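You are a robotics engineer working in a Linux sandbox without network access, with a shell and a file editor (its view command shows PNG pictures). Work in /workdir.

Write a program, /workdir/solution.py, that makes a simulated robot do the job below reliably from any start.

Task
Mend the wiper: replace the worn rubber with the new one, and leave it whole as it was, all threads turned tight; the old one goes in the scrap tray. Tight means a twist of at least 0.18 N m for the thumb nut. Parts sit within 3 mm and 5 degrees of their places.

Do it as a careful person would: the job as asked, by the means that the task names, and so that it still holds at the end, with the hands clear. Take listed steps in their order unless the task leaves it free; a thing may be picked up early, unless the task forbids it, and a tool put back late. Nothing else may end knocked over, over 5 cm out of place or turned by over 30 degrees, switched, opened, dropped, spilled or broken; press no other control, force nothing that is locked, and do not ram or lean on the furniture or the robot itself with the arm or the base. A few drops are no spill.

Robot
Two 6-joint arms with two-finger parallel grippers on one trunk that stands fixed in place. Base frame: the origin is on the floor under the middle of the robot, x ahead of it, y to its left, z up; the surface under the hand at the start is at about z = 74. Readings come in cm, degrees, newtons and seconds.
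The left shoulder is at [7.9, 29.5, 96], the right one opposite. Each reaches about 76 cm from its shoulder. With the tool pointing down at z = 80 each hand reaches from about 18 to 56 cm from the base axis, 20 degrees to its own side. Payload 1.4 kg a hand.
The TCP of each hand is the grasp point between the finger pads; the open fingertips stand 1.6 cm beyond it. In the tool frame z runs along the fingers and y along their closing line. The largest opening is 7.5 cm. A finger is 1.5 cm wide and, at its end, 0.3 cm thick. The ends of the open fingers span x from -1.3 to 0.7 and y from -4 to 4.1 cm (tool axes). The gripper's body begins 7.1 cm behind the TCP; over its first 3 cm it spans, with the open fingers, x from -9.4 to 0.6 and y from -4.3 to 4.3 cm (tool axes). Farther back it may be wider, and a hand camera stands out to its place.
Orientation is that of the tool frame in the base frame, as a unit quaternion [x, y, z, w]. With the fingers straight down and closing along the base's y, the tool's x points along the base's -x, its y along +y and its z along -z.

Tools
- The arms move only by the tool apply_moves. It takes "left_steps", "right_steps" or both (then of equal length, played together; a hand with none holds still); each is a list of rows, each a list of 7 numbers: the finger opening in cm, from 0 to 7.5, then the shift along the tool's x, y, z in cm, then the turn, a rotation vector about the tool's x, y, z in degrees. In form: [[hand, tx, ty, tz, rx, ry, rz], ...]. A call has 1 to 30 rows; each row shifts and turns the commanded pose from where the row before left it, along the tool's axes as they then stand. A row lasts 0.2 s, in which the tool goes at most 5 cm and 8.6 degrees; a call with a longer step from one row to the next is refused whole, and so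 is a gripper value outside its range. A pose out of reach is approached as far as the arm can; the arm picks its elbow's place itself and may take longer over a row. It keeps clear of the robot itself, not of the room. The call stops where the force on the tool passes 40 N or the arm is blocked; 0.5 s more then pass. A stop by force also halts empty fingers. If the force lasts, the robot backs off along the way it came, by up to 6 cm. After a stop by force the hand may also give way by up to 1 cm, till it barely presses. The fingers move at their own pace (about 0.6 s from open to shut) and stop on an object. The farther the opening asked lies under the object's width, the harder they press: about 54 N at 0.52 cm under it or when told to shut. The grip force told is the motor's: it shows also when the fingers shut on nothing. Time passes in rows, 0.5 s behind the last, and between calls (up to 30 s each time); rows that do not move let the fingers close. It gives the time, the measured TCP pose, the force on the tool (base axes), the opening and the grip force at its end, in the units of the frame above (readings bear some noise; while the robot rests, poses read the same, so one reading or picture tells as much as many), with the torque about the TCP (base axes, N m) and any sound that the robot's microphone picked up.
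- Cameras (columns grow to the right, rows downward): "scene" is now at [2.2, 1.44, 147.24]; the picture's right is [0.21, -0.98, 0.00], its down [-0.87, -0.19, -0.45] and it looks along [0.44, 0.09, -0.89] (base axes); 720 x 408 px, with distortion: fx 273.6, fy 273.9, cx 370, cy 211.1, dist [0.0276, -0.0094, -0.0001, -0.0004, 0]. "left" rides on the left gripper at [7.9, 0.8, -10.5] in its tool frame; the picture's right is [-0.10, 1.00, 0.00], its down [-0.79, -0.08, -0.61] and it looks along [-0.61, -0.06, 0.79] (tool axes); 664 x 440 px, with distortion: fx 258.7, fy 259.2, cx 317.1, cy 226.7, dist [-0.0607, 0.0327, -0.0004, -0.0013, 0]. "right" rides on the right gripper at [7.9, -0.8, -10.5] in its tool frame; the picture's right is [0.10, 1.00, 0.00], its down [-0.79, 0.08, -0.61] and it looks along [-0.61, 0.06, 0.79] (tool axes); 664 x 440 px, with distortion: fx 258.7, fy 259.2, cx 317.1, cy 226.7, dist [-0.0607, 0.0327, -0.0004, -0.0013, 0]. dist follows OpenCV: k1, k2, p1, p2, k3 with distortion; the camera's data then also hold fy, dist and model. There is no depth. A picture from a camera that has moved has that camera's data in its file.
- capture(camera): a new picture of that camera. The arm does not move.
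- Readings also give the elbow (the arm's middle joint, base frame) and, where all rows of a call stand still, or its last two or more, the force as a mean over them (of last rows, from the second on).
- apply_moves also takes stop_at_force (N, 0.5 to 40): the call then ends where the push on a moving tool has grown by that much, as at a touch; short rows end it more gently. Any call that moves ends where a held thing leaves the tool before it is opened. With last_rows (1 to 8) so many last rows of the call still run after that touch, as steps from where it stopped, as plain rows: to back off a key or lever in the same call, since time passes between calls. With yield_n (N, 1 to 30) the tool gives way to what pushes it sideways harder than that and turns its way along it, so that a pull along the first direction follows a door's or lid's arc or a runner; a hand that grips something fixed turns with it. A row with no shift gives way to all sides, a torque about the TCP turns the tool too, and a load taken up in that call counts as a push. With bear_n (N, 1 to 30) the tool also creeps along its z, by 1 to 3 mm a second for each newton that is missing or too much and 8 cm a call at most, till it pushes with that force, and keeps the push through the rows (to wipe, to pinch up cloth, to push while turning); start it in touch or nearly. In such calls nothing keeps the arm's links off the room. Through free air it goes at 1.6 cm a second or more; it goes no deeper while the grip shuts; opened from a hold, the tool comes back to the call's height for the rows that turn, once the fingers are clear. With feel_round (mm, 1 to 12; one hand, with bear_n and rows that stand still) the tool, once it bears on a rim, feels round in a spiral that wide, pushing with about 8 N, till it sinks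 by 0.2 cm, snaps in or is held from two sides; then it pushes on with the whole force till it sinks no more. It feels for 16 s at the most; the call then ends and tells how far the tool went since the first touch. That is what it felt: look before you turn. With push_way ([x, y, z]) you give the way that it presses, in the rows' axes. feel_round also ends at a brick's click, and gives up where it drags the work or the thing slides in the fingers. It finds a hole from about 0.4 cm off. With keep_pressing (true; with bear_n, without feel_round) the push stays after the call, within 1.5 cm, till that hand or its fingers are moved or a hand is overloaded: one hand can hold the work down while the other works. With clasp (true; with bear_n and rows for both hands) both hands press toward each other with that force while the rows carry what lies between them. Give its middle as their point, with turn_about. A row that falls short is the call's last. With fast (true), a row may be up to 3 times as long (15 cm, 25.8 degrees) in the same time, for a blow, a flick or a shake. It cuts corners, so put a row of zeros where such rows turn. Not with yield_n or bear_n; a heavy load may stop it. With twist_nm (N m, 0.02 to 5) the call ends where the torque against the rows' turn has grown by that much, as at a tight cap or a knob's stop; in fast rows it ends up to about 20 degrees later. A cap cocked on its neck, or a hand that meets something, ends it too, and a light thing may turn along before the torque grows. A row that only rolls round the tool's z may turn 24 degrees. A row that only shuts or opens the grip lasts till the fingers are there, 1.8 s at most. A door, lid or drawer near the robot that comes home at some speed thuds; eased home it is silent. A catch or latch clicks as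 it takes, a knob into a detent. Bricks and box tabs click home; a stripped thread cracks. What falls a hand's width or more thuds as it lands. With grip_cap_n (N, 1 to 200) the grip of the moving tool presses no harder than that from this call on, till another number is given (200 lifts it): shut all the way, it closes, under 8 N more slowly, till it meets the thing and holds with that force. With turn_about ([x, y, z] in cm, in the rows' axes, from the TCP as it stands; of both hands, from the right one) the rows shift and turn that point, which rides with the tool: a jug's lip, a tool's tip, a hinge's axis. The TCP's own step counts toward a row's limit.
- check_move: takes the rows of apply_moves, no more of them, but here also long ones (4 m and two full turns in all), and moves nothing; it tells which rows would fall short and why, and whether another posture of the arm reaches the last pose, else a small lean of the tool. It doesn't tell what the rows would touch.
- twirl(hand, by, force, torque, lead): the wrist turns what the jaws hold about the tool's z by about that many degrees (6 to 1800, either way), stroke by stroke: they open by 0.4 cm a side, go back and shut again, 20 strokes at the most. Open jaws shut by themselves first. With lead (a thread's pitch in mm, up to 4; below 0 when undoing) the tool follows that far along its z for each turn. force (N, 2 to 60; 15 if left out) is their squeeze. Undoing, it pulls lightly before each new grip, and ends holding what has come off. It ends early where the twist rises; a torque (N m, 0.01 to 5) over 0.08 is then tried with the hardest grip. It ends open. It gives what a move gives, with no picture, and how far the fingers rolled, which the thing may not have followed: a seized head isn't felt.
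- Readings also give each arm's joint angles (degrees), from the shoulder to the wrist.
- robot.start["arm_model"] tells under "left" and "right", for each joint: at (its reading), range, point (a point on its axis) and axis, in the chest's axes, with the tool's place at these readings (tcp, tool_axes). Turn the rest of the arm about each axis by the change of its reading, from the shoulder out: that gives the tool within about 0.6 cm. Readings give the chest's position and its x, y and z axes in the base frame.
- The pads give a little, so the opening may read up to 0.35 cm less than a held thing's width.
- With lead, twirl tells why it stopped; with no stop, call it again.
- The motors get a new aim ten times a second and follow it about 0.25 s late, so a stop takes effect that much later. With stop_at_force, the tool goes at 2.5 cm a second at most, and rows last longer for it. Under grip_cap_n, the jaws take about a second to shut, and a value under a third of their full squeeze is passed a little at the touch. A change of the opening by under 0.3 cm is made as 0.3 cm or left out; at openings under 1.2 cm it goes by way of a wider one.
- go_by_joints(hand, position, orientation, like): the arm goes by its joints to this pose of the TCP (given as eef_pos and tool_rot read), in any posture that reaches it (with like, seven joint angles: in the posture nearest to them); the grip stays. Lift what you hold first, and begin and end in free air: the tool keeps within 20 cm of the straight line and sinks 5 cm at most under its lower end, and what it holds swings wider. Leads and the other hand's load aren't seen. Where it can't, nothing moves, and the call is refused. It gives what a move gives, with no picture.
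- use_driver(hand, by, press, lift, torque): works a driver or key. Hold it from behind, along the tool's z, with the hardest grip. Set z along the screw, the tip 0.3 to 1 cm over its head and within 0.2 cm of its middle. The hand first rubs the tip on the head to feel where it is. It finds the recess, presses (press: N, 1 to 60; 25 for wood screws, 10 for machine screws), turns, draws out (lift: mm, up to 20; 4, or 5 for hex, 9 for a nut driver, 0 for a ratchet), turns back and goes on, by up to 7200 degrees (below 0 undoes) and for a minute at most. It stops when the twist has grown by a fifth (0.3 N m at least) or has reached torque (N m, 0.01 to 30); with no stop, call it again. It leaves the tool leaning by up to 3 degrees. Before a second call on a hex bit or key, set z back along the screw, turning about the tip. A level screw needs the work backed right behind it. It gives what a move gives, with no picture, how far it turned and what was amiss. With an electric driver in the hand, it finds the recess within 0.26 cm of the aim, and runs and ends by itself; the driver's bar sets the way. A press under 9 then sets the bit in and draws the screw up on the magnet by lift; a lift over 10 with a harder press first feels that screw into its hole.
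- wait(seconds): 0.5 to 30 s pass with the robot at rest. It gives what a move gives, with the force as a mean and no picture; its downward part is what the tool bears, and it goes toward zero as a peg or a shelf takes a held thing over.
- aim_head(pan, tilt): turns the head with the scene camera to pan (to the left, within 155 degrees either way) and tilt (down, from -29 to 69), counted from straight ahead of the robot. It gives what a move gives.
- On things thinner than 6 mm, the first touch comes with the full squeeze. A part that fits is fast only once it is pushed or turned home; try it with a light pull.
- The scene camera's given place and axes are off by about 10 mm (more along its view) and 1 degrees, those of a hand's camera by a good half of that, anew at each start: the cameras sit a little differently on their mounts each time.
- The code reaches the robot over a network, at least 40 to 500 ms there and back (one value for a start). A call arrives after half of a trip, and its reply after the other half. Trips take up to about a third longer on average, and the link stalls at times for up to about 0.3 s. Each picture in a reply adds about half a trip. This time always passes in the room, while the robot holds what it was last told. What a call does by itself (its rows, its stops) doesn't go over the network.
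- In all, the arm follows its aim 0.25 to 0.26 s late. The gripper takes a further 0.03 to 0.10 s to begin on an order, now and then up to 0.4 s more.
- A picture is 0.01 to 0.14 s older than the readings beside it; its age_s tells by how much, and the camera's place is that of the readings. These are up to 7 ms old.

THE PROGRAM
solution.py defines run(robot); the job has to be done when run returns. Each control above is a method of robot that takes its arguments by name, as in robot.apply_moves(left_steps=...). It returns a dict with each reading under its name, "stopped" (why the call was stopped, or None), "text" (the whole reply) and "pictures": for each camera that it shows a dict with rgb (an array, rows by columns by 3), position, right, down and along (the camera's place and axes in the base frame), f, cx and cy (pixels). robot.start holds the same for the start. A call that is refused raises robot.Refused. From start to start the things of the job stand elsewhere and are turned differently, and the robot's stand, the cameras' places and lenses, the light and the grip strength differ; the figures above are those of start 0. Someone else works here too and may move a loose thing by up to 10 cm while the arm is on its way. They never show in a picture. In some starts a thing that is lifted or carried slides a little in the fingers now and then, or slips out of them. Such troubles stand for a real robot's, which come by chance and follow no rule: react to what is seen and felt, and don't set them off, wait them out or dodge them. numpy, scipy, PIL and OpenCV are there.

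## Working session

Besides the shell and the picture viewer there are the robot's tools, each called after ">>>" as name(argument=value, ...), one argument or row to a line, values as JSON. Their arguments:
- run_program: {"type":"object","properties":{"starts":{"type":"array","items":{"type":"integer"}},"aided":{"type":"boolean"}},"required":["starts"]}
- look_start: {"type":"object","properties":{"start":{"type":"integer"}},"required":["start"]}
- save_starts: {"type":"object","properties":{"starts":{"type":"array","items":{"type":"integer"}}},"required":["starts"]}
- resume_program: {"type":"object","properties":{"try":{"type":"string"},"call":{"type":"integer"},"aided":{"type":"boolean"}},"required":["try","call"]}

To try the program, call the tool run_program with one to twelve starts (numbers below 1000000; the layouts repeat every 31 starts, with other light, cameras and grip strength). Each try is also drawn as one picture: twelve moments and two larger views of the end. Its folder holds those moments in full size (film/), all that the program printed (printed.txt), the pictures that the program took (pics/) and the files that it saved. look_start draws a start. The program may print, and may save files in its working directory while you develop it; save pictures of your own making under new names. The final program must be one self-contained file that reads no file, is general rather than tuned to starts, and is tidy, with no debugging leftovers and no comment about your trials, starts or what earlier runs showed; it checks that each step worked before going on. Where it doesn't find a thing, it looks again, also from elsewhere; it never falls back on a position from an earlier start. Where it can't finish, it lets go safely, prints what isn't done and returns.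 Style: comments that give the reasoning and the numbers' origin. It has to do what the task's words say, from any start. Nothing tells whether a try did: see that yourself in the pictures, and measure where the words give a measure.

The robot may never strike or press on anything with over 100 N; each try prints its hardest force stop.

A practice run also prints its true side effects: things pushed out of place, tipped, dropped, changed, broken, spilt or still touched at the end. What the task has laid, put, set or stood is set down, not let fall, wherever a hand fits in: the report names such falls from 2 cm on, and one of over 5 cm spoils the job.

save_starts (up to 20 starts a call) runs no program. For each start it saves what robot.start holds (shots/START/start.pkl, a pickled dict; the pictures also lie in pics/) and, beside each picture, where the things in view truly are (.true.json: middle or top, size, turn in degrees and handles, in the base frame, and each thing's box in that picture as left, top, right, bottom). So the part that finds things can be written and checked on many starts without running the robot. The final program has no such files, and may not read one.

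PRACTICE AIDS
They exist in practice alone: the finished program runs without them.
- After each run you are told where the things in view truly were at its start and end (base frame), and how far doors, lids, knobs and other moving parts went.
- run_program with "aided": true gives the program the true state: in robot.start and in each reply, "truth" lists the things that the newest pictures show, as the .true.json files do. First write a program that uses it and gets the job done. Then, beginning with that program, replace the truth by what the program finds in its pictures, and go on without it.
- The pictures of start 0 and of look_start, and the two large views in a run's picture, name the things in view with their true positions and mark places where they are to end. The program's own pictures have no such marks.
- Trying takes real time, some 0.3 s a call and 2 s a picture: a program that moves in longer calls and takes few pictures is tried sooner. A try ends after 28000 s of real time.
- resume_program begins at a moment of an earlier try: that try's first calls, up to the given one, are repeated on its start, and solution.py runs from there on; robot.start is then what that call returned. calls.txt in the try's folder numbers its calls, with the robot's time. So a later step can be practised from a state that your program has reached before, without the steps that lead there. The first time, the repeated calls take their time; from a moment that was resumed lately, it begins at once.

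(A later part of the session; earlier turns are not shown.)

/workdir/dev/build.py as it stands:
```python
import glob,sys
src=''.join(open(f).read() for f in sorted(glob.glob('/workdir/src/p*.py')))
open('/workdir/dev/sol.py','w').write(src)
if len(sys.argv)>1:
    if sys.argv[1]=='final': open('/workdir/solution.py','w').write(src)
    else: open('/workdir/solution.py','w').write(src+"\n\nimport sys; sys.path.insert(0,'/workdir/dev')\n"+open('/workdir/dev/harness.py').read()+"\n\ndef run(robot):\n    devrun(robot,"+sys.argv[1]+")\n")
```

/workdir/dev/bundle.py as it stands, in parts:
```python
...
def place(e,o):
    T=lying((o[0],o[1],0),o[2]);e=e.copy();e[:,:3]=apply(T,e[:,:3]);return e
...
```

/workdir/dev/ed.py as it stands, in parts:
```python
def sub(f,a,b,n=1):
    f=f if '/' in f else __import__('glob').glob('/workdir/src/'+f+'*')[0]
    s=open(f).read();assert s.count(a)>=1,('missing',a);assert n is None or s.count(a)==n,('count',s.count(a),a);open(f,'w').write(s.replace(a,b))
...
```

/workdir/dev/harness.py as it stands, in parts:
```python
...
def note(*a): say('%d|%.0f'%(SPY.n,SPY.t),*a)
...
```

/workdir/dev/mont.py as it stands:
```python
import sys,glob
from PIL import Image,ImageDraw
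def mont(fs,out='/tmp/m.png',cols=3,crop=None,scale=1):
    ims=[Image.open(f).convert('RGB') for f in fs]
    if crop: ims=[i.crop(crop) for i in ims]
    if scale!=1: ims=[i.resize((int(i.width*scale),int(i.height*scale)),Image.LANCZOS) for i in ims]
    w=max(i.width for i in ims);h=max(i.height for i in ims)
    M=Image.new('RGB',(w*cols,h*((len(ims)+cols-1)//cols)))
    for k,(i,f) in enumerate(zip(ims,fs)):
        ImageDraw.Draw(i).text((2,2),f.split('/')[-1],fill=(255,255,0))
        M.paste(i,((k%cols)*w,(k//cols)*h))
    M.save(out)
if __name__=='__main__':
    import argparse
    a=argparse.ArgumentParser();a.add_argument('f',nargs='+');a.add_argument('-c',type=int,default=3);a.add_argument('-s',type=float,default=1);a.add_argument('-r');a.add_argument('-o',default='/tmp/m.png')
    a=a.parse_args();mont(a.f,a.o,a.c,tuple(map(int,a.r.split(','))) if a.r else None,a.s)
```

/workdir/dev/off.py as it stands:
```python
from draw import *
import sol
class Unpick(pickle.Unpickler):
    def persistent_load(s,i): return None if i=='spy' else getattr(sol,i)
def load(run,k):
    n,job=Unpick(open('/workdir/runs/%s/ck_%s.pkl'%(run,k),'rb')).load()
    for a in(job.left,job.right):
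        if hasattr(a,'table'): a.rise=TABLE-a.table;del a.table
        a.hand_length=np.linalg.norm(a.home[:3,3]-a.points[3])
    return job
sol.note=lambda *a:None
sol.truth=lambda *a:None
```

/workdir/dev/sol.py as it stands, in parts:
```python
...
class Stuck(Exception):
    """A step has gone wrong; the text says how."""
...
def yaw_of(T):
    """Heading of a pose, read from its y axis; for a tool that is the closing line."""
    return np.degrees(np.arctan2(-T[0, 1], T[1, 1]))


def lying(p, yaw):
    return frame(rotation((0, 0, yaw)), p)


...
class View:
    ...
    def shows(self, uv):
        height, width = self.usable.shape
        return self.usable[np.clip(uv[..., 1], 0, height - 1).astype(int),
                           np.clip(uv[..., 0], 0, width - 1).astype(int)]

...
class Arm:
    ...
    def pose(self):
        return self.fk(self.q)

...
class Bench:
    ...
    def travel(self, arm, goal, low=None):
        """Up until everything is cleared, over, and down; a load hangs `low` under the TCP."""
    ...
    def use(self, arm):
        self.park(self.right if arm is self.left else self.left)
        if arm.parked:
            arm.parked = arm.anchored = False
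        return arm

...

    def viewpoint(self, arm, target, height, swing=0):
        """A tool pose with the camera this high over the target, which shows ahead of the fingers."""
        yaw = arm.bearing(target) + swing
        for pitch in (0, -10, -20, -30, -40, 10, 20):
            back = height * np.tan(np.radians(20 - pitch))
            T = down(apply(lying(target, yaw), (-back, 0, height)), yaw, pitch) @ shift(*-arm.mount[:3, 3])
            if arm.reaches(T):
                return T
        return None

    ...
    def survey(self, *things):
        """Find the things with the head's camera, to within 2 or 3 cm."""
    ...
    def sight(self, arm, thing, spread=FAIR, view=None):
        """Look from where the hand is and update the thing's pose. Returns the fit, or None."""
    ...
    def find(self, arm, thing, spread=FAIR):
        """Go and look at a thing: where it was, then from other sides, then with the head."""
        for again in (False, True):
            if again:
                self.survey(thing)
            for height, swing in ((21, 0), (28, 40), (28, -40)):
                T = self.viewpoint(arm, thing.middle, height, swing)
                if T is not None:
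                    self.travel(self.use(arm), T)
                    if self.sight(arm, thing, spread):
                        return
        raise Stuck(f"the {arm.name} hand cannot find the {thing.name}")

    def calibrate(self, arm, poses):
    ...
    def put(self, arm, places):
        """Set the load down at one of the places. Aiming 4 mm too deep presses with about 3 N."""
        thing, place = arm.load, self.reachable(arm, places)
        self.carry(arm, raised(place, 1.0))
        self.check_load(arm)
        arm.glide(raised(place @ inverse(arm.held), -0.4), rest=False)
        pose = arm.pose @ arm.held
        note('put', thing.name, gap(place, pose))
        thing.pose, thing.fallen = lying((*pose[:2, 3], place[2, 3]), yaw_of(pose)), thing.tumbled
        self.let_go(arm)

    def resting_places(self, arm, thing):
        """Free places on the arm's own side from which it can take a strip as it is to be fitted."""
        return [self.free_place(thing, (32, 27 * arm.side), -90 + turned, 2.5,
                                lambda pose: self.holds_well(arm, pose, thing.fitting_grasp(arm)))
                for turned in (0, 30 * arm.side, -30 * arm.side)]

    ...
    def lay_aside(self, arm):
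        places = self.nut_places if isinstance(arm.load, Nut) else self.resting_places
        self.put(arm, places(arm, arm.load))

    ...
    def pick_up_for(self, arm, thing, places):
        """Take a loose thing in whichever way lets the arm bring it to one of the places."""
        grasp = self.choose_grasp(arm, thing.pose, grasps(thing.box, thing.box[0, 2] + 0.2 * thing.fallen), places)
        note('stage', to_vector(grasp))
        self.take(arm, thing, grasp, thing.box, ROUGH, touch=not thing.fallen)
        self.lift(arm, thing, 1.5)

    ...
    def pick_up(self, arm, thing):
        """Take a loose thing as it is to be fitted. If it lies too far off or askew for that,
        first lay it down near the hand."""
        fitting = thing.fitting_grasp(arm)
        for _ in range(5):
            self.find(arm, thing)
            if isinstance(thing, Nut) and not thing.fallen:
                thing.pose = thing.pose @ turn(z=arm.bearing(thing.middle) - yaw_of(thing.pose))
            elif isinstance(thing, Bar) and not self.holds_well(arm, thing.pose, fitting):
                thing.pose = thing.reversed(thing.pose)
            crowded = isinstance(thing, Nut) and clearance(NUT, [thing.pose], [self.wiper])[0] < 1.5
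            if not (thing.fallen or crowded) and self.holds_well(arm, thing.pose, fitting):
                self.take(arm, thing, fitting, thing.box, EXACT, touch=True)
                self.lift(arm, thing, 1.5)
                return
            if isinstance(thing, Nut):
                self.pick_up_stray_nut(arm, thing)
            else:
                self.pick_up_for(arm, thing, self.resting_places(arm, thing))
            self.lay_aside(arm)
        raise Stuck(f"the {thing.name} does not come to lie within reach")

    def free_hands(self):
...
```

```bash
cd /workdir; cat src/p5_job.py
```

```text
# ---------------------------------------------------------------------------------------------
# The job
# ---------------------------------------------------------------------------------------------

STROKE = 105        # a stroke rolls from -105 to 105; the last joint ends at 118
PITCH = 0.1         # of the studs' thread
THREAD = 6 * 360 + 30   # a nut comes free six turns from its seat; the fingers slip a little
NUT_GRIP = 2.1      # TCP over a nut's foot: the fingertips then stay 0.5 cm over the bar
NUT_OPEN = 4.4
TIGHT = 0.33        # the 0.18 N m asked for, and the 0.15 that friction adds to a reading at most
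ATTEMPTS = 6        # at each step

# Tolerances of a landing on the studs. The holes find them from 1 mm off.
ON_STUDS, ON_STUD = (0.04, 0.04, 0.2, 1, 0.6, 0.25), (0.03, 0.03, 0.2, 1, 1, 8)


class Job(Bench):
    def __init__(self, robot):
        super().__init__(robot)
        self.first_place = self.work_place = self.measurer = None

    def steps(self):
        def for_nuts(text, step):
            return [(text.format(self.arm_for(u).name), lambda u=u: step(u)) for u in STUDS[::-1]]

        return [("find the things", self.get_ready),
                ("look at the wiper", self.measure_wiper),
                ("bring the wiper near", self.bring_wiper),
                *for_nuts("take off the {} nut", self.take_off_nut),
                ("take off the clamp bar", self.take_off_bar),
                ("put the worn rubber in the scrap tray", self.scrap_worn_rubber),
                ("fit the new rubber", lambda: self.fit_strip(self.right, self.new)),
                ("fit the clamp bar", lambda: self.fit_strip(self.left, self.bar)),
                *for_nuts("screw on the {} nut", self.fit_nut),
                *for_nuts("make sure that the {} nut is tight", self.check_nut),
                ("put the wiper back in its place", self.return_wiper)]

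    def arm_for(self, u):
        """At the work place the wiper's x points to the robot's right."""
        return self.left if u < 0 else self.right

    # --- getting ready ---

    def get_ready(self):
        for arm in self.arms:
            self.park(arm)
            fits = [fit_mount(arm.picture(), arm.mount, arm.width)]
            for yaw in (60, -30):       # dark things behind the fingers hide their outline
                if fits[-1][1] < 0.88:
                    arm.move(down(arm.pose[:3, 3], yaw * arm.side))
                    arm.parked = False
                    fits.append(fit_mount(arm.picture(), arm.mount, arm.width))
            mount, share = max(fits, key=lambda fit: fit[1])
            if share < SEEN:
                raise Stuck(f"the {arm.name} hand's camera does not make out its fingers")
            arm.mount = mount
            note('mount', np.array([f[1] for f in fits]))
        self.survey(self.wiper, self.tray, self.new, self.board)

    def plan_slide(self, goal):
        """An arm, a grasp on the grip and a way that slide the wiper to the goal past the others."""
        start = self.wiper.pose
        change, swing = goal[:3, 3] - start[:3, 3], wrap(yaw_of(goal) - yaw_of(start))
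        ways = [[lying(start[:3, 3] + s * change + [0, bend * np.sin(np.pi * s), 0],
                       yaw_of(start) + s ** early * swing) for s in np.linspace(0, 1, 21)]
                for early, bend in itertools.product((1, 0.4, 2.5), (0, -4, 4))]
        way = min(ways, key=lambda w: np.maximum(0, 1.5 - clearance(WHOLE, w, self.others(self.wiper))).sum())
        arms = self.nearest_arms(max(start[:3, 3], goal[:3, 3], key=lambda p: p[0]))

        def suits(arm, grasp, elbow):
            poses = [pose @ grasp for pose in way[::4]]
            poses = [raised(poses[0], 6), *poses, raised(poses[-1], 6)]
            return all(arm.reaches(T, elbow) for T in poses) and \
                np.abs(np.diff([arm.posture(T)[ROLL] for T in poses])).max() < 90

        choices = itertools.product(ELBOWS, grasps(GRIP, 1.1, 12, 6), arms)
        return self.one_of(((arm, grasp, way) for elbow, grasp, arm in choices if suits(arm, grasp, elbow)),
                           "the wiper is out of reach")

    def slide_wiper(self, goal):
        """Slide it to a pose given as the arm that measured it first sees it."""
        for _ in range(4):
            self.find(self.measurer, self.wiper)
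            error = gap(self.wiper.pose, goal)
            note('slid', error)
            truth('wiper h', 'scrap t', 'spare', 'new')
            if np.linalg.norm(error[:2]) < 2 and abs(error[5]) < 10:
                return
            arm, grasp, way = self.plan_slide(goal)
            note('slide', arm.name, to_vector(grasp))
            if arm is not self.measurer:
                self.find(arm, self.wiper, LOOSE)
            self.take(arm, self.wiper, grasp, GRIP, ROUGH, 30)
            # The arms see it up to 4 cm and 6 degrees apart; with more, it has been moved.
            offset = gap(way[0], levelled(self.wiper.pose))
            if np.linalg.norm(offset[:3]) < 4.5 and abs(offset[5]) < 10:
                arm.follow([moved(pose, offset) @ inverse(arm.held) for pose in way[1:]])
                self.wiper.pose = levelled(arm.pose @ arm.held)
            self.let_go(arm)
        raise Stuck("the wiper does not slide to its place")

    def measure_wiper(self):
        """Learn where the wiper lies, and by that the errors of the nearer arm and of the head."""
        told = self.wiper.middle
        arm = self.measurer = self.nearest_arms(told)[0]
        self.find(arm, self.wiper, LOOSE)
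        poses = [self.viewpoint(arm, self.wiper.middle, 19, swing) for swing in (-45, 45, 0)]
        self.calibrate(arm, [T for T in poses if T is not None])
        self.first_place = self.wiper.pose
        # The hand sees better than the head, unless the wiper has been moved since.
        error = (self.wiper.middle - told) * [1, 1, 0]
        note('head error', error)
        if np.linalg.norm(error) < 4:
            self.head_error = error
            self.table_edge += error[0]
            for thing in self.others(self.wiper):
                thing.pose = shift(*error) @ thing.pose

    def bring_wiper(self):
        """Slide the wiper to where both hands can work on it with the fingers straight down,
        and roll right round without meeting the robot's body."""
        self.work_place = self.free_place(self.wiper, (32, 0), -90, 2.0, lambda pose: pose[0, 3] >= 31)
        self.slide_wiper(self.work_place)

    def find_wiper(self, arm, spread=FAIR):
        """Look at the wiper, and bring it back if it has left the work place."""
        self.find(arm, self.wiper, spread)
        error = gap(self.wiper.pose, self.work_place)
        if np.linalg.norm(error[:2]) > 4 or abs(error[5]) > 15:
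            self.bring_wiper()
            self.find(arm, self.wiper, spread)

    def learn_work_place(self, arm, u):
        """Calibrate the arm in the postures that it will work in."""
        self.find_wiper(arm, LOOSE)
        poses = []
        for x, z, roll, pitch in ((u, 12, 0, 10), (u, 7, -100, 0), (u, 7, -35, 0), (u, 7, 35, 0),
                                  (u, 7, 100, 0), (0, 8, 50, -12), (0, 8, -50, -12), (0, 7, -40, 0)):
            p = apply(levelled(self.wiper.pose), (x, 0, z))
            poses.append(down(p, arm.yaw_at_roll(p, roll, pitch), pitch))
        self.calibrate(arm, poses)

    def track_wiper(self, arm, view=None, top=0.0):
        """Follow the small shifts that the work gives the wiper, which lies `top` over the table."""
        self.wiper.pose = raised(self.wiper.laid(self.wiper.pose), top)
        if not self.sight(arm, self.wiper, CLOSE, view):
            raise Stuck(f"the {arm.name} hand has lost sight of the wiper")
        self.wiper.pose = levelled(self.wiper.pose)

    # --- turning nuts ---

    def stroke_ends(self, arm, u):
        p = apply(self.wiper.pose, (u, 0, 5))
        return sorted(arm.yaw_at_roll(p, roll) for roll in (-STROKE, STROKE))

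    def grip_nut(self, arm, u, end, force):
        """Take the nut on its stud, at the first (0) or second (1) end of a stroke.
        Returns the tool's pose as it ought to be."""
        def on_nut():
            height = BAR[1, 2] + self.wiper.nuts[u] + NUT_GRIP
            return down(apply(self.wiper.pose, (u, 0, height)), self.stroke_ends(arm, u)[end])

        arm.open(NUT_OPEN)
        if not arm.anchored or np.linalg.norm(gap(arm.pose, on_nut())[:3]) > 1:
            self.travel(self.use(arm), raised(on_nut(), 3))
            self.track_wiper(arm)
        arm.follow(arm.way(arm.q, on_nut(), 0.5, 15))
        self.track_wiper(arm)
        goal = on_nut()
        if np.linalg.norm(gap(arm.pose, goal)[:3]) > 1:
            raise Stuck("the wiper has shifted under the hand")
        arm.settle(goal, (0.12, 0.12, 0.15, 1.2, 1.2, 5))
        arm.grip(force)
        if abs(arm.width - 2.4) > 0.3:
            self.let_go(arm)
            nut, seat = self.nuts[u], self.wiper.pose @ shift(u, 0, BAR[1, 2] + self.wiper.nuts[u])
            if Fit(arm.look(), nut.shape, seat, FAIR).share < SEEN:     # it is off its stud
                del self.wiper.nuts[u]
                nut.pose, nut.fallen = seat, True
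            raise Stuck(f"the {arm.name} hand has missed its nut")
        return goal

    def turn_nut(self, arm, u, start, angle, press, rest=True):
        """From the tool's pose `start` turn the held nut (above 0 undoes), rising or sinking
        with its thread. Returns the pose that the tool ought to have then."""
        axis, n = self.wiper.pose @ shift(u), int(np.ceil(abs(angle) / 11))
        poses = [axis @ turn(z=a) @ shift(z=PITCH * a / 360) @ inverse(axis) @ start
                 for a in angle * np.arange(1, n + 1) / n]
        arm.follow(poses, press, rest)
        self.wiper.nuts[u] = PITCH / 360 * np.clip(self.wiper.nuts[u] * 360 / PITCH + angle, 0, THREAD)
        return poses[-1]

    def remove_nut(self, arm, u):
        """Unscrew the nut to the end of its thread and lift it off. It is turned on only if it
        does not come, for a free nut may jam on the stud and swing the whole wiper round."""
        for _ in range(30):
            # Breaking it loose takes a firm grip, and a push that holds the wiper on the table.
            undone = self.wiper.nuts[u] * 360 / PITCH
            start = self.grip_nut(arm, u, 0, 25 if undone else FULL_GRIP)
            angle = min(np.ptp(self.stroke_ends(arm, u)), max(THREAD - undone, 30))
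            self.turn_nut(arm, u, start, angle, 2 if undone else 12)
            if undone + angle > THREAD - 10 and self.lift_nut(arm, u):
                return
        raise Stuck(f"the {arm.name} nut does not come free")

    def lift_nut(self, arm, u):
        """Try to lift the nut clear of the stud. A free one gains 0.5 to 1.1 cm on the wiper, one
        that still holds 0.1 cm at the most; that one is set down again."""
        before, tool, height = self.wiper.pose, arm.pose, self.wiper.nuts.pop(u)
        arm.held = inverse(tool) @ before @ shift(u, 0, BAR[1, 2] + height)
        self.sight(arm, self.wiper, LOOSE, self.lift(arm, self.nuts[u], 1.2))
        note('lifted', (self.wiper.pose - before)[2] @ [u, 0, 0, 1], arm.pose[2, 3] - tool[2, 3])
        truth('wiper h', 'thumb')
        if (arm.pose - tool)[2, 3] - (self.wiper.pose - before)[2] @ [u, 0, 0, 1] > 0.3:
            self.wiper.pose = self.wiper.laid(self.wiper.pose)
            return True
        arm.glide(tool)
        self.wiper.pose, self.wiper.nuts[u], arm.load = before, height, None
        return False

    def tighten(self, arm, u, most, stride):
        """Turn the nut by `most` degrees at the most. Returns whether it got tight.

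        It goes by `stride` degrees till it is seated. Then its twist grows by 0.015 N m a degree,
        so it goes by 4. Sticking joints may fake one high reading, but not two running. Pressing
        with 12 N keeps the wiper from turning along.
        """
        while most > 0:
            pose, left = self.grip_nut(arm, u, 1, FULL_GRIP), np.ptp(self.stroke_ends(arm, u))
            twists = [TIGHT, 0]
            while left > 4 and min(twists[-2:]) < TIGHT:
                step = min(left, 4 if max(twists[-2:]) > TIGHT / 2 else stride)
                pose = self.turn_nut(arm, u, pose, -step, 12, rest=False)
                left, most = left - step, most - step
                twists.append(arm.twist)
            note('twists', np.array(twists[2:]), 'most %.0f w %.2f' % (most, arm.width))
            arm.relax()
            if min(twists[-2:]) >= TIGHT:
                self.wiper.nuts[u] = 0.0
                self.let_go(arm)
                return True
        return False

    # --- taking it apart ---

    def keep_aside(self, arm, thing):
        """Lay the part down if it is held, and see to it that it lies flat and clear of the wiper."""
        for _ in range(3):
            if arm.load:
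                self.lay_aside(arm)
            self.find(arm, thing)
            truth('wiper h', thing.name[:4])
            if not thing.fallen and clearance(thing.box, [thing.pose], [self.wiper])[0] > 1.5:
                return
            self.pick_up(arm, thing)
        raise Stuck(f"the {thing.name} does not stay where it is put")

    def take_off_nut(self, u):
        arm = self.arm_for(u)
        if u in self.wiper.nuts:
            self.learn_work_place(arm, u)
            self.remove_nut(arm, u)
        self.keep_aside(arm, self.nuts[u])

    def take_off_strip(self, arm, thing, grasp):
        self.wiper.pose = self.wiper.laid(self.wiper.pose)
        self.take(arm, self.wiper, grasp, thing.box, EXACT, spread=CLOSE)
        self.wiper.remove(thing)
        self.lift(arm, thing, STUD_TOP + 0.7 - thing.box[0, 2])

    def take_off_bar(self):
        arm = self.left
        if self.wiper.bar:
            self.find_wiper(arm)
            self.take_off_strip(arm, self.bar, raised(self.bar.fitting_grasp(arm), 0.2))
        self.keep_aside(arm, self.bar)

    def tray_places(self):
        floor = self.tray.laid(self.tray.pose) @ shift(0, -RUBBER.mean(0)[1], TRAY_FLOOR - RUBBER[0, 2])
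        return floor, self.worn.reversed(floor)

    def in_tray(self, arm):
        """Whether the worn rubber is seen to lie on the tray's floor, which ends 0.4 cm inside its rim."""
        self.find(arm, self.worn)
        if not self.sight(arm, self.tray):
            self.find(arm, self.tray)
        corners = apply(inverse(self.tray.pose) @ self.worn.pose, self.worn.corners)
        note('in tray', np.abs(corners).max(0))
        truth('wiper h', 'worn', 'scrap')
        return (np.abs(corners) < TRAY[1] + 0.2).all()

    def scrap_worn_rubber(self):
        arm = self.left
        if self.wiper.rubber is self.worn:
            self.find(arm, self.tray)
            self.find_wiper(arm)
            choices = grasps(RUBBER, RUBBER[0, 2] + 0.2, 0, 4)
            self.take_off_strip(arm, self.worn, self.choose_grasp(arm, self.wiper.pose, choices, self.tray_places()))
        elif self.in_tray(arm):
            return
        else:
            self.pick_up_for(arm, self.worn, self.tray_places())
        self.carry(arm, raised(self.reachable(arm, self.tray_places()), CARRY - TRAY_FLOOR))
        if not self.sight(arm, self.tray, view=self.check_load(arm)):
            raise Stuck("the scrap tray is no longer where it was")
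        self.put(arm, self.tray_places())
        if not self.in_tray(arm):
            self.worn.fallen = True
            raise Stuck("the worn rubber does not lie in the tray")

    # --- putting it together ---

    def look_past(self, arm, beside, top):
        """Hold the load at the pose `beside` in the wiper's frame, from where the camera sees
        both it and the studs. Errors of the arm and of the camera then cancel."""
        for _ in range(3):
            before = raised(self.wiper.laid(self.wiper.pose), top)
            self.carry(arm, before @ beside)
            arm.relax()
            self.track_wiper(arm, self.check_load(arm), top)
            if np.linalg.norm(gap(before, self.wiper.pose)[:2]) < 0.7:
                return
        raise Stuck("the wiper does not keep still")

    def seek_studs(self, arm, on_top, beside, within):
        """Land the load on the studs' tips (the pose `on_top` in the wiper's frame) until it sinks.

        A first landing well off the holes feels how high the tips are. The others spiral out
        from the aim, a little over 1 mm apart. Returns the pose at which it sank.
        """
        def land(offset, top, within):
            goal = raised(self.wiper.laid(self.wiper.pose), top) @ shift(*offset) @ on_top
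            if np.linalg.norm(gap(arm.pose @ arm.held, goal)[:2]) > 0.7:
                arm.glide(raised(goal, HOVER + 0.3) @ inverse(arm.held))
            n = SPY.n   #DEV
            rest = arm.land(arm.held, goal, within)
            note('peck', np.array(offset), '%.2f' % rest, SPY.n - n, to_vector(inverse(goal) @ arm.pose @ arm.held))
            if np.linalg.norm(gap(arm.pose @ arm.held, goal)[:2]) > 0.6:    # it would sink beside the stud
                arm.anchored = False
                raise Stuck(f"the {arm.name} arm does not follow its aim")
            return goal, rest

        self.look_past(arm, beside, 0.0)
        top = land((0.7, 0), 0.0, 2.5 * np.array(within))[1]
        for k in range(20):
            if k % 4 == 0:
                self.look_past(arm, beside, top)
            angle = np.radians(137.5 * k)
            goal, rest = land(0.065 * np.sqrt(k) * np.array([np.cos(angle), np.sin(angle)]), top, within)
            if rest < -0.24:
                return goal
            arm.nod(HOVER - rest)
        raise Stuck(f"the {arm.load.name} does not go on the studs")

    def fit_strip(self, arm, thing):
        if thing.fallen:
            self.keep_aside(arm, thing)
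        self.find_wiper(arm)
        self.pick_up(arm, thing)
        rise = STUD_TOP - thing.box[0, 2]
        beside = shift(-3 * arm.side, -thing.box[1, 1] - 3, rise + 1.1)
        seat = raised(self.seek_studs(arm, shift(z=rise), beside, ON_STUDS), -rise)
        arm.load = None         # the studs have it now
        self.wiper.add(thing)
        arm.glide(raised(seat, -0.3) @ inverse(arm.held), 0.25, rest=False)
        note('seated', gap(seat, arm.pose @ arm.held))
        self.let_go(arm)
        if not self.sight(arm, self.wiper) or abs(self.wiper.pose[2, 3] - TABLE) > 0.6:
            self.wiper.remove(thing)
            self.wiper.pose, thing.pose, thing.fallen = seat, seat, True
            raise Stuck(f"the {thing.name} has not gone down on the studs")
        truth('wiper h', thing.name[:4])

    def start_nut(self, arm, u):
        """Set the nut on its stud and give it the first stroke, which takes up the thread."""
        self.pick_up(arm, self.nuts[u])
        first, last = self.stroke_ends(arm, u)
        on_top = shift(u, 0, STUD_TOP) @ turn(z=last - yaw_of(self.wiper.pose))
        goal = self.seek_studs(arm, on_top, on_top @ shift(1.5, 0, 1.1), ON_STUD)
        self.wiper.nuts[u] = PITCH * THREAD / 360
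        start = raised(goal, BAR[1, 2] + self.wiper.nuts[u] - STUD_TOP) @ inverse(arm.held)
        arm.load = arm.held = None
        self.turn_nut(arm, u, start, first - last, 3)

    def fit_nut(self, u):
        arm = self.arm_for(u)
        if self.nuts[u].fallen:
            self.keep_aside(arm, self.nuts[u])
        self.find_wiper(arm)
        if u not in self.wiper.nuts:
            self.start_nut(arm, u)
        while self.wiper.nuts[u] > PITCH:       # whole strokes, up to the last turn
            self.turn_nut(arm, u, self.grip_nut(arm, u, 1, 25), -np.ptp(self.stroke_ends(arm, u)), 4)
        note('left %.0f' % (self.wiper.nuts[u] * 3600))
        if not self.tighten(arm, u, 3 * 360, 16):
            self.remove_nut(arm, u)
            raise Stuck(f"the {arm.name} nut has not taken up the thread")
        truth('wiper h', 'thumb')

    def check_nut(self, u):
        """Tightening one nut may have eased the other."""
        arm = self.arm_for(u)
        if u not in self.wiper.nuts:
            self.fit_nut(u)
        self.find_wiper(arm)
        if not self.tighten(arm, u, 360, 4):
            raise Stuck(f"the {arm.name} nut does not get tight")

    def return_wiper(self):
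        self.slide_wiper(self.first_place)

    def do(self, step):
        """Attempt a step till it works. Each step starts from what is known of the things, so a
        new attempt goes on where the last one broke off. Returns what went wrong, if it never did."""
        trouble = None
        for self.mishaps in range(ATTEMPTS):
            try:
                if trouble:
                    self.free_hands()
                step()
                return None
            except (Stuck, self.robot.Refused) as error:
                trouble = error
                note('TROUBLE', repr(error), where(error))
        return trouble

    def withdraw(self):
        self.free_hands()
        for arm in self.arms:
            self.park(arm)


def run(robot):
    job = Job(robot)
    steps = job.steps()
    for k, (text, step) in enumerate(steps):
        trouble = job.do(step)
        if trouble:
            print(f"Stopped, because {trouble}. Not done:", "; ".join(text for text, _ in steps[k:]))
            break
    else:
        print("The wiper is mended, and the worn rubber lies in the scrap tray.")
    job.do(job.withdraw)
```

```bash
cd /workdir/dev; cat harness.py; echo ------; cat t_tumble.py; echo ------; cat t_tumble2.py; echo ------; cat a5.py; echo ------; cat ed.py; echo -----; cat pics.py; echo ----; cat lint.py
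```

```text
import pickle,copy,traceback,os
np.set_printoptions(suppress=True,precision=2,linewidth=200)
NOTES=open('notes.txt','w');NOTES.close()
def say(*a,**k):
    with open('notes.txt','a') as f: print(*a,**k,file=f)
class Spy:
    def __init__(s,r,n=0): s.r=r;s.start=r.start;s.n=n;s.Refused=r.Refused;s.last=r.start;s.truth=None;s.t=0
    def __getattr__(s,k):
        if k.startswith('__'): raise AttributeError(k)
        f=getattr(s.r,k)
        def g(**a):
            try: r=f(**a)
            except s.Refused as e: say('   > refused',k,str(e)[:200]);s.n+=0;raise
            s.n+=1;s.last=r;s.t=r.get('time_s',s.t)
            if r.get('truth'): s.truth=r['truth']['things'] if isinstance(r['truth'],dict) else r['truth']
            t=[l for l in r['text'].split('\n') if not l.startswith(('left_','right_','chest','head','time','left joints','right joints','stops so far'))]
            if k not in('capture','check_move') and any(t): say('   >',s.n,k,' / '.join(t)[:200])
            return r
        return g
SPY=None;LOG=[]
def note(*a): say('%d|%.0f'%(SPY.n,SPY.t),*a)
def where(e): return ' < '.join('%s:%d'%(f.name,f.lineno) for f in traceback.extract_tb(e.__traceback__)[:0:-1])
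def truth(*names):
    say('   T',*['%s %s y%.0f t%s'%(x['name'][:5],x['centre'],x['yaw'],x['tilt']) for x in SPY.truth or [] if x['name'].startswith(names) and 'centre' in x],sep='; ')
_look=Arm.look
def look(arm):
    v=_look(arm);LOG.append(dict(n=SPY.n,stage=SPY.stage,arm=arm.name,q=arm.q.copy(),offsets=arm.offsets.copy(),mount=arm.mount.copy(),width=arm.width,pic=SPY.last['pictures'][arm.name],camera=v.camera,truth=SPY.last.get('truth')));return v
Arm.look=look
_sight=Bench.sight
def sight(job,arm,thing,spread=FAIR,view=None):
    view=view or arm.look();d=dict(thing=thing.name,pose=thing.pose.copy(),spread=spread,fallen=thing.fallen,hidden=arm.load and (arm.pose@arm.held,arm.load.box))
    if thing is job.wiper: d.update(rubber=thing.rubber and thing.rubber.colour,bar=thing.bar,nuts=dict(thing.nuts))
    f=_sight(job,arm,thing,spread,view);d['fit']=f and (f.pose,f.share);LOG[-1].setdefault('sights',[]).append(d);return f
Bench.sight=sight
class Pick(pickle.Pickler):
    def persistent_id(s,o):
        if isinstance(o,Spy): return 'spy'
        if isinstance(o,type) and o.__module__==Arm.__module__: return o.__name__
class Unpick(pickle.Unpickler):
    def persistent_load(s,i): return SPY if i=='spy' else globals()[i]
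def devrun(robot,first=None,last=None,ckpt=None,after=None,before=None):
    global SPY
    SPY=Spy(robot);SPY.stage=''
    if ckpt: SPY.n,job=Unpick(open('/workdir/runs/%s/ck_%s.pkl'%(ckpt,first),'rb')).load()
    else: job=Job(SPY)
    for a in(job.left,job.right):
        if hasattr(a,'table'): a.rise=TABLE-a.table;del a.table
        a.hand_length=np.linalg.norm(a.home[:3,3]-a.points[3])
        if not hasattr(a,'load'): a.load=None
    job.mishaps=0
    job.arms=job.left,job.right
    on=first is None
    if before: exec(before,dict(globals(),job=job,robot=SPY))
    try:
        for i,(text,f) in enumerate(job.steps()):
            on=on or i==first
            if not on: continue
            if last is not None and i>last: break
            SPY.stage=i;Pick(open('ck_%d.pkl'%i,'wb')).dump((SPY.n,job));note('==',i,text);t=job.do(f)
            if t: print('GAVE UP',i,t);note('GAVE UP');job.do(job.withdraw);break
        else: i+=1
        Pick(open('ck_%s.pkl'%('end' if t else i),'wb')).dump((SPY.n,job));note('== end',i);SPY.stage='x'
        if last is None: job.do(job.withdraw)
        if after: exec(open('/workdir/dev/'+after).read(),dict(globals(),job=job,robot=SPY))
    except Exception as e:
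        print('FAILED',SPY.stage,repr(e));note('FAILED',repr(e),' < '.join('%s:%d'%(f.name,f.lineno) for f in traceback.extract_tb(e.__traceback__)[:0:-1]))
    pickle.dump(LOG,open('log.pkl','wb'))
------
from off import *
from mont import mont
import glob,time
job=Bench.__new__(Bench);job.twins=lambda t:[]
def attitude(l,guess):
    nut=Nut();nut.pose=guess;nut.fallen=True;v=view_of(l);t=time.time();f=job.sight(None,nut,FAIR,v)
    return nut,f,v,time.time()-t
if __name__=='__main__':
  if sys.argv[1]=='normal':
    rng=np.random.default_rng(0);R=[]
    for r in sorted(glob.glob('/workdir/runs/055_*')):
        L=pickle.load(open(r+'/log.pkl','rb'));out=[]
        for l in L:
            for s in l.get('sights',[]):
                if s['thing']=='thumb nut' and s['fit'] and rng.random()<.6:
                    nut,f,v,t=attitude(l,shift(*rng.normal(size=3)*[1,1,0])@s['fit'][0])
                    tilt=np.degrees(np.arccos(nut.axis[2]));out.append('%d:%.0f%s'%(l['n'],tilt,'*'*nut.fallen));R.append((tilt,f.share if f else 0,t,nut.pose[2,3]-74))
        print(r[-8:],*out)
    R=np.array(R);print(len(R),(R[:,0]>20).sum(),np.percentile(R,[5,50,95],axis=0))
  else:
    fs=[];L=pickle.load(open('/workdir/runs/%s/log.pkl'%sys.argv[1],'rb'))
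    for l in L:
        if l['n'] in eval(sys.argv[2]):
            nut,f,v,t=attitude(l,shift(*eval(sys.argv[3])))
            tr=[(x['centre'],x['tilt']) for x in truth_pose(l,'thumb nut')]
            print(l['n'],f and (round(f.share,2),f.count),'tilt %.0f head %.0f'%(np.degrees(np.arccos(nut.axis[2])),np.degrees(np.arctan2(nut.axis[1],nut.axis[0]))),nut.pose[:3,3],'%.1fs'%t,tr)
            if f:
                c=v.pixels(f.pose,NUT_MIDDLE);fs.append(overlay(v,f.pose,nut.shape,'/tmp/o%d.png'%l['n'],s=3,crop=(c[0]-45,c[1]-45,c[0]+45,c[1]+45)))
    mont(fs,cols=6)
------
from t_tumble import *
rng=np.random.default_rng(0);fs=[];bad=0;N=0
for r in sys.argv[1:]:
    L=pickle.load(open('/workdir/runs/%s/log.pkl'%r,'rb'));row=[]
    for l in L:
        g=l.get('guess')
        if g is None:
            s=[s for s in l.get('sights',[]) if s['thing']=='thumb nut' and l['stage']=='rec' and s['fit']]
            if not s: continue
            g=lying(apply(s[0]['fit'][0],NUT_MIDDLE)*[1,1,0]+[0,0,74],0)
        if not truth_pose(l,'thumb nut'): continue
        nut,f,v,t=attitude(l,shift(*rng.normal(size=3)*[.7,.7,0])@g)
        tr=min(truth_pose(l,'thumb nut'),key=lambda x:np.linalg.norm(np.array(x['centre'][:2])-g[:2,3]))
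        tilt=np.degrees(np.arccos(nut.axis[2]));N+=1
        row.append('%d:%d/%.0f(%.2f)'%(l['n'],tr['tilt'],tilt,f.share if f else 0))
        if abs(tilt-tr['tilt'])>20 or not f:
            bad+=1;row[-1]+='!!'
            if f: c=v.pixels(f.pose,NUT_MIDDLE);fs.append(overlay(v,f.pose,nut.shape,'/tmp/%s_%d.png'%(r[-2:],l['n']),s=3,crop=(c[0]-40,c[1]-40,c[0]+40,c[1]+40)))
    print(r,*row)
print(bad,'of',N)
if fs: mont(fs,cols=6)
------
# tumble the nut on purpose and collect views of it
arm,nut=job.right,job.nuts[6]
def tr():
    SPY.capture(camera=arm.name)
    return min([x for x in SPY.truth if x['name']=='thumb nut'],key=lambda x:np.linalg.norm(np.array(x['centre'][:2])-nut.pose[:2,3]))
def views(tag):
    SPY.stage=tag
    for h,s in((21,0),(28,40),(13,-60),(13,0),(13,60)):
        T=job.viewpoint(arm,nut.middle,h,s)
        if T is None: continue
        job.travel(arm,T);arm.look();LOG[-1]['guess']=nut.pose.copy()
    t=tr();print(tag,t['centre'],t['tilt']);SPY.stage='x';return t
def turn_over(p0,p1,z):
    p=nut.pose[:3,3].copy();arm.opening=4.5
    T=down((p[0],p[1],z),-90,p0)@shift(z=-FINGERTIP)
    job.travel(arm,raised(T,3));arm.glide(T);arm.settle(T,ROUGH);arm.grip();print('w',arm.width)
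    arm.glide(raised(arm.pose,2));T=down((p[0],p[1],74.9),-90,p1)@shift(z=-FINGERTIP)
    arm.glide(raised(T,2),0.6);arm.glide(T);job.let_go(arm)
def locate():
    t=tr();nut.pose=lying((*(np.array(t['centre'][:2])+off),74),0)
job.pick_up(arm,nut);job.put(arm,[lying((31,-30,74),0)]);job.find(arm,nut)
off=nut.pose[:2,3]-tr()['centre'][:2]
for k,(p0,p1,z) in enumerate(((-20,20,74.5),(-30,30,74.6),(-40,40,74.7))):
    turn_over(p0,p1,z);job.travel(arm,job.viewpoint(arm,nut.middle,21));locate();views('t%d'%k)
nut.fallen=True;SPY.stage='rec';print(job.do(lambda:job.keep_aside(arm,nut)),tr())
------
def sub(f,a,b,n=1):
    f=f if '/' in f else __import__('glob').glob('/workdir/src/'+f+'*')[0]
    s=open(f).read();assert s.count(a)>=1,('missing',a);assert n is None or s.count(a)==n,('count',s.count(a),a);open(f,'w').write(s.replace(a,b))
def between(f,a,b,new):
    f=f if '/' in f else __import__('glob').glob('/workdir/src/'+f+'*')[0]
    s=open(f).read();i=s.index(a);j=s.index(b,i+1) if b else len(s);open(f,'w').write(s[:i]+new+s[j:])
-----
# pics.py run n1,n2 scale cols [crop]
from off import *
from mont import mont
run=sys.argv[1];L=pickle.load(open('/workdir/runs/%s/log.pkl'%run,'rb'));fs=[]
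for n in map(int,sys.argv[2].split(',')):
    l=[l for l in L if l['n']==n][0];im=Image.fromarray(l['pic']['rgb'])
    if len(sys.argv)>5: im=im.crop(eval(sys.argv[5]))
    s=float(sys.argv[3]);f='/tmp/p%d.png'%n;im.resize((int(im.width*s),int(im.height*s)),Image.BICUBIC).save(f);fs.append(f)
    t=l['truth'];t=t['things'] if isinstance(t,dict) else t
    print(n,*['%s %s y%.0f t%s;'%(x['name'][:5],x['centre'],x['yaw'],x['tilt']) for x in t or [] if x['name'].startswith(('wiper','thumb','clamp','new','worn'))])
mont(fs,cols=int(sys.argv[4]))
----
import ast,builtins,sys
src=open(sys.argv[1] if len(sys.argv)>1 else '/workdir/dev/sol.py').read();t=ast.parse(src)
defs=set(dir(builtins));uses=[];attrs=set();used=[]
for n in ast.walk(t):
    if isinstance(n,(ast.FunctionDef,ast.ClassDef)): defs.add(n.name);attrs.add(n.name)
    elif isinstance(n,ast.arg): defs.add(n.arg)
    elif isinstance(n,ast.alias): defs.add(n.asname or n.name)
    elif isinstance(n,ast.ExceptHandler) and n.name: defs.add(n.name)
    elif isinstance(n,ast.Name):
        if isinstance(n.ctx,ast.Store): defs.add(n.id);attrs.add(n.id)
        else: uses.append(n.id)
    elif isinstance(n,ast.Attribute):
        if isinstance(n.ctx,ast.Store): attrs.add(n.attr)
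        else: used.append((n.attr,getattr(n.value,'id',None)))
print('undefined',set(uses)-defs)
print('no attr',{a for a,b in used if b in('self','arm','thing','view','fit','job') and a not in attrs})
top=[n.name for n in ast.walk(t) if isinstance(n,(ast.FunctionDef,ast.ClassDef))]+[x.id for n in t.body if isinstance(n,ast.Assign) for x in ast.walk(n.targets[0]) if isinstance(x,ast.Name)]
print('unused',[n for n in top if n not in uses and n not in [a for a,_ in used] and not n.startswith('__')])
print('long',[i+1 for i,l in enumerate(src.split('\n')) if len(l)>110 and 'note(' not in l])
```

```bash
cd /workdir/dev; sed -i "s/'\*'\*nut.fallen/'*'*int(nut.fallen)/" t_tumble.py; python3 build.py; time python3 t_tumble.py normal; time python3 t_tumble2.py 057_start10 057_start18 057_start26
```

```text
_start13 307:35* 540:1
_start14 225:4 483:41* 485:1 487:0 596:2 598:3 602:2
_start15 128:2 419:3 423:1 531:4 533:2 535:3
_start16 128:1 421:1 425:2 429:1 531:6 533:3 535:4 541:4 545:2
_start17 227:5 423:2 425:1 427:1 434:1 535:11 539:3 543:3
_start19 234:0 430:1 434:0 439:1 542:6 544:0 552:1
_start20 142:1 259:6 467:0 469:2 591:5 593:2 595:1 603:2
_start22 222:2 372:2 378:1 492:4 496:1
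_start23 479:1 579:8
_start24 125:0 222:0 446:2 664:1
_start25 130:1 369:2 371:1 373:1 475:2 479:2
5_start6
64 2 [[0.35 0.78 0.36 0.  ]
 [1.78 0.91 1.57 0.02]
 [7.39 1.   1.64 0.07]]
057_start10 178:42/41(0.87) 180:42/125(0.61)!! 182:42/39(0.82) 184:42/42(0.97) 186:42/42(0.91) 200:90/89(0.96) 202:90/92(0.61) 204:90/89(0.72) 206:90/90(0.93) 208:90/89(0.92) 222:180/8(0.97)!! 224:180/174(0.77) 226:180/179(0.68) 228:180/179(0.70) 230:180/179(0.68) 233:180/177(0.75) 235:180/13(0.94)!! 237:180/178(0.72) 239:180/179(0.80) 263:0/35(0.81)!! 265:0/3(0.97) 267:0/1(0.84) 281:0/2(1.00) 283:0/4(0.84) 285:0/2(0.94) 289:0/2(0.97) 302:0/1(1.00)
057_start18 168:42/42(0.97) 170:42/44(0.88) 172:42/42(0.88) 174:42/42(0.95) 176:42/41(0.94) 190:90/89(1.00) 192:90/92(0.79) 194:90/90(0.80) 196:90/89(0.87) 198:90/90(0.97) 254:90/89(1.00) 256:90/91(0.93) 258:90/93(0.93) 282:0/3(0.84) 284:0/1(0.91) 286:0/2(0.97) 290:0/1(1.00) 303:0/2(0.88)
057_start26 168:42/41(0.89) 170:42/126(0.61)!! 172:42/42(0.88) 174:42/42(0.95) 176:42/41(0.91) 190:90/90(0.98) 192:90/92(0.61) 194:90/91(0.74) 196:90/90(0.93) 198:90/90(0.94) 212:180/13(0.94)!! 214:180/42(0.76)!! 216:180/31(0.71)!! 218:180/179(0.66) 220:180/178(0.73) 223:180/14(1.00)!! 225:180/11(0.91)!! 227:180/178(0.78) 229:180/179(0.85) 253:90/92(0.93) 255:90/91(0.90) 257:90/93(0.90) 271:0/3(0.88) 273:0/2(0.81) 275:0/5(0.91) 279:0/3(0.97) 292:0/0(0.88)
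10 of 72
real	1m17.442s
user	1m15.924s
sys	0m1.397s

real	1m43.538s
user	1m43.563s
sys	0m0.344s
```

```bash
cd /workdir/dev; cat > /tmp/e1.py <<'EOF'
import sys; sys.path.insert(0,'/workdir/dev')
from ed import *
sub('p4','''    def viewpoint(self, arm, target, height, swing=0):''','''    def viewpoint(self, arm, target, height, swing=0, pitches=(0, -10, -20, -30, -40, 10, 20)):''')
sub('p4','''        for pitch in (0, -10, -20, -30, -40, 10, 20):
            back''','''        for pitch in pitches:
            back''')
sub('p4','''        for again in (False, True):
            if again:
                self.survey(thing)
            for height, swing in ((21, 0), (28, 40), (28, -40)):
                T = self.viewpoint(arm, thing.middle, height, swing)
                if T is not None:
                    self.travel(self.use(arm), T)
                    if self.sight(arm, thing, spread):
                        return
        raise Stuck(f"the {arm.name} hand cannot find the {thing.name}")
''','''        may_have_tumbled = thing.fallen and isinstance(thing, Nut)
        for again in (False, True):
            if again:
                self.survey(thing)
            for height, swing in ((21, 0), (28, 40), (28, -40)):
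                T = self.viewpoint(arm, thing.middle, height, swing)
                if T is not None:
                    self.travel(self.use(arm), T)
                    if self.sight(arm, thing, spread):
                        if may_have_tumbled:
                            self.examine(arm, thing)
                        return
        raise Stuck(f"the {arm.name} hand cannot find the {thing.name}")

    def examine(self, arm, nut):
        """From high up a nut looks the same either way up; from close by and aslant its neck
        shows. It counts as standing on the table only if two such looks agree."""
        poses = [self.viewpoint(arm, nut.middle, 14, swing, (-20, -30)) for swing in (0, 60, -60, 120, -120)]
        for T in [T for T in poses if T is not None][:2]:
            self.travel(arm, T)
            nut.fallen = True
            self.sight(arm, nut)
            note('examine', nut.axis, nut.fallen)
            if nut.fallen:
                return
''')
sub('p4','''                self.pick_up_for(arm, thing, self.resting_places(arm, thing))
            self.lay_aside(arm)
''','''                self.pick_up_for(arm, thing, self.resting_places(arm, thing))
            self.lay_aside(arm)
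            thing.fallen = isinstance(thing, Nut)       # till it is seen to be upright
''')
sub('p4','''        thing.pose, thing.fallen = lying((*pose[:2, 3], place[2, 3]), yaw_of(pose)), thing.tumbled
''','''        thing.pose, thing.fallen = lying((*pose[:2, 3], place[2, 3]), yaw_of(pose)), thing.tumbled
''')
EOF
python3 /tmp/e1.py; python3 build.py; python3 lint.py; grep -n "==\|TROUBLE\|DROPPED\|GAVE" ../runs/055_start6/notes.txt | tail -20; grep -n "==\|TROUBLE\|DROPPED\|GAVE" ../runs/055_start13/notes.txt | tail -24;  grep -n "==\|TROUBLE\|DROPPED\|GAVE" ../runs/055_start19/notes.txt | tail -20; ls ../runs/055_start6
```

```text
undefined {'where', 'truth', 'SPY', 'note'}
no attr set()
unused ['run']
long [557, 618, 1189, 1398, 1764]
1:0|0 == 0 find the things
8:8|8 == 1 look at the wiper
15:19|24 == 2 bring the wiper near
26:35|46 == 3 take off the right nut
53:126|214 TROUBLE Stuck('the right hand has missed its nut') grip_nut:1507 < remove_nut:1526 < take_off_nut:1589 < <lambda>:1359
66:163|270 TROUBLE Stuck('the right hand has missed its nut') grip_nut:1507 < remove_nut:1526 < take_off_nut:1589 < <lambda>:1359
79:198|324 TROUBLE Stuck('the right hand has missed its nut') grip_nut:1507 < remove_nut:1526 < take_off_nut:1589 < <lambda>:1359
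92:233|377 TROUBLE Stuck('the right hand has missed its nut') grip_nut:1507 < remove_nut:1526 < take_off_nut:1589 < <lambda>:1359
105:269|431 TROUBLE Stuck('the right hand has missed its nut') grip_nut:1507 < remove_nut:1526 < take_off_nut:1589 < <lambda>:1359
118:306|487 TROUBLE Stuck('the right hand has missed its nut') grip_nut:1507 < remove_nut:1526 < take_off_nut:1589 < <lambda>:1359
119:306|487 GAVE UP
120:310|494 == end 3
8:8|9 == 1 look at the wiper
15:19|24 == 2 bring the wiper near
26:36|64 == 3 take off the right nut
61:137|249 == 4 take off the left nut
68:146|270 TROUBLE Stuck('the wiper is no longer where it was') take:1189 < slide_wiper:1426 < bring_wiper:1455 < find_wiper:1462 < learn_work_place:1467 < take_off_nut:1588 < <lambda>:1359
77:159|294 TROUBLE Stuck('the right hand has missed the wiper') take:1198 < slide_wiper:1426 < bring_wiper:1455 < find_wiper:1462 < learn_work_place:1467 < take_off_nut:1588 < <lambda>:1359
84:171|320 TROUBLE Stuck('the wiper is no longer where it was') take:1189 < slide_wiper:1426 < bring_wiper:1455 < find_wiper:1462 < learn_work_place:1467 < take_off_nut:1588 < <lambda>:1359
92:181|338 TROUBLE Stuck('the wiper is no longer where it was') take:1189 < slide_wiper:1426 < bring_wiper:1455 < find_wiper:1462 < learn_work_place:1467 < take_off_nut:1588 < <lambda>:1359
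99:192|363 TROUBLE Stuck('the wiper is no longer where it was') take:1189 < slide_wiper:1426 < bring_wiper:1455 < find_wiper:1462 < learn_work_place:1467 < take_off_nut:1588 < <lambda>:1359
140:307|570 == 5 take off the clamp bar
150:330|601 == 6 put the worn rubber in the scrap tray
166:365|649 == 7 fit the new rubber
194:428|750 == 8 fit the clamp bar
204:445|775 TROUBLE Stuck('the left hand is stopped or has lost the clamp bar') play:807 < ease:836 < follow:862 < glide:865 < travel:1032 < carry:1247 < look_past:1645 < seek_studs:1667 < fit_strip:1686 < <lambda>:1368
205:445|775 DROPPED clamp bar 0.0 [32.13 30.25 77.48]
228:518|876 == 9 screw on the right nut
250:638|1039 TROUBLE Stuck('the wiper has shifted under the hand') grip_nut:1503 < fit_nut:1717 < <lambda>:1359
254:658|1072 TROUBLE Stuck('the right hand has missed its nut') grip_nut:1507 < fit_nut:1717 < <lambda>:1359
258:679|1104 TROUBLE Stuck('the right hand has missed its nut') grip_nut:1507 < fit_nut:1717 < <lambda>:1359
262:689|1119 TROUBLE Stuck('the wiper has shifted under the hand') grip_nut:1503 < fit_nut:1717 < <lambda>:1359
266:709|1151 TROUBLE Stuck('the right hand has missed its nut') grip_nut:1507 < fit_nut:1717 < <lambda>:1359
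270:730|1183 TROUBLE Stuck('the right hand has missed its nut') grip_nut:1507 < fit_nut:1717 < <lambda>:1359
271:730|1183 GAVE UP
272:734|1191 == end 9
1:0|0 == 0 find the things
8:11|13 == 1 look at the wiper
15:22|30 == 2 bring the wiper near
26:39|57 == 3 take off the right nut
56:138|245 == 4 take off the left nut
86:234|430 == 5 take off the clamp bar
96:256|461 == 6 put the worn rubber in the scrap tray
111:286|502 == 7 fit the new rubber
142:385|658 == 8 fit the clamp bar
160:425|723 == 9 screw on the right nut
187:537|929 == 10 screw on the left nut
192:546|944 TROUBLE Stuck('the thumb nut is no longer where it was') take:1189 < pick_up:1314 < start_nut:1700 < fit_nut:1715 < <lambda>:1359
196:553|954 TROUBLE Stuck('the left arm is stopped on its way') travel:1036 < take:1183 < pick_up:1314 < start_nut:1700 < fit_nut:1715 < <lambda>:1359
200:560|963 TROUBLE Stuck('the left arm is stopped on its way') travel:1036 < take:1183 < pick_up:1314 < start_nut:1700 < fit_nut:1715 < <lambda>:1359
204:567|971 TROUBLE Stuck('the left arm is stopped on its way') travel:1036 < take:1183 < pick_up:1314 < start_nut:1700 < fit_nut:1715 < <lambda>:1359
208:574|980 TROUBLE Stuck('the left arm is stopped on its way') travel:1036 < take:1183 < pick_up:1314 < start_nut:1700 < fit_nut:1715 < <lambda>:1359
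212:581|989 TROUBLE Stuck('the left arm is stopped on its way') travel:1036 < take:1183 < pick_up:1314 < start_nut:1700 < fit_nut:1715 < <lambda>:1359
213:581|989 GAVE UP
214:584|994 == end 10
calls.txt
ck_0.pkl
ck_1.pkl
ck_2.pkl
ck_3.pkl
ck_end.pkl
film
film.png
log.pkl
notes.txt
pics
printed.txt
solution.py
```

```bash
cd /workdir; mkdir -p runs/x6 runs/x13; cp runs/055_start6/ck_end.pkl runs/x6/ck_3.pkl; cp runs/055_start13/ck_end.pkl runs/x13/ck_9.pkl; python3 dev/build.py "first=3,last=3,ckpt='x6',before='for n in job.nuts.values(): n.axis=np.array([0,0,1])'"; tail -3 runs/055_start6/calls.txt | cut -c1-200
```

```text
308 488.7 s apply_moves
309 490.5 s apply_moves
310 493.8 s apply_moves
```

>>> resume_program(
  try="055_start6",
  call=310,
  aided=true,
)

```text
start 6: the program ran to its end; ended at 1082 s after 421 calls; force stops 0; side effects: none; picture: runs/058_start6/film.png
truly, at the start (base frame, cm): wiper handle middle [43.3, -11.6, 75.8], turned -111.0 degrees; new rubber middle [47.4, -31.6, 75.0], turned -6.0 degrees; clamp bar middle [40.5, -10.5, 76.0], turned -111.0 degrees; thumb nut middle [42.7, -5.0, 77.2], turned -111.0 degrees; thumb nut middle [38.3, -16.1, 77.2], turned -111.0 degrees; worn rubber middle [39.6, -10.2, 75.0], turned -111.0 degrees; scrap top [58.7, 14.1, 74.4], turned -84.0 degrees; spare rubber board middle [57.8, -34.9, 74.3], turned -92.0 degrees; scrap tray middle [58.7, 14.1, 75.1], turned -84.0 degrees
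truly, at the end (base frame, cm): wiper handle middle [26.3, -22.1, 75.8], turned -144.0 degrees; new rubber middle [47.6, -32.2, 75.0], turned 14.0 degrees; clamp bar middle [24.5, -19.8, 76.0], turned -144.0 degrees; thumb nut middle [29.4, -16.2, 77.2], turned -170.0 degrees; thumb nut middle [21.9, -24.2, 76.0], turned -141.0 degrees; worn rubber middle [24.0, -19.0, 75.0], turned -144.0 degrees; scrap top [58.7, 14.1, 74.4], turned -84.0 degrees; spare rubber board middle [57.8, -34.9, 74.3], turned -92.0 degrees; scrap tray middle [58.7, 14.1, 75.1], turned -84.0 degrees
GAVE UP 3 the thumb nut does not come to lie within reach
```

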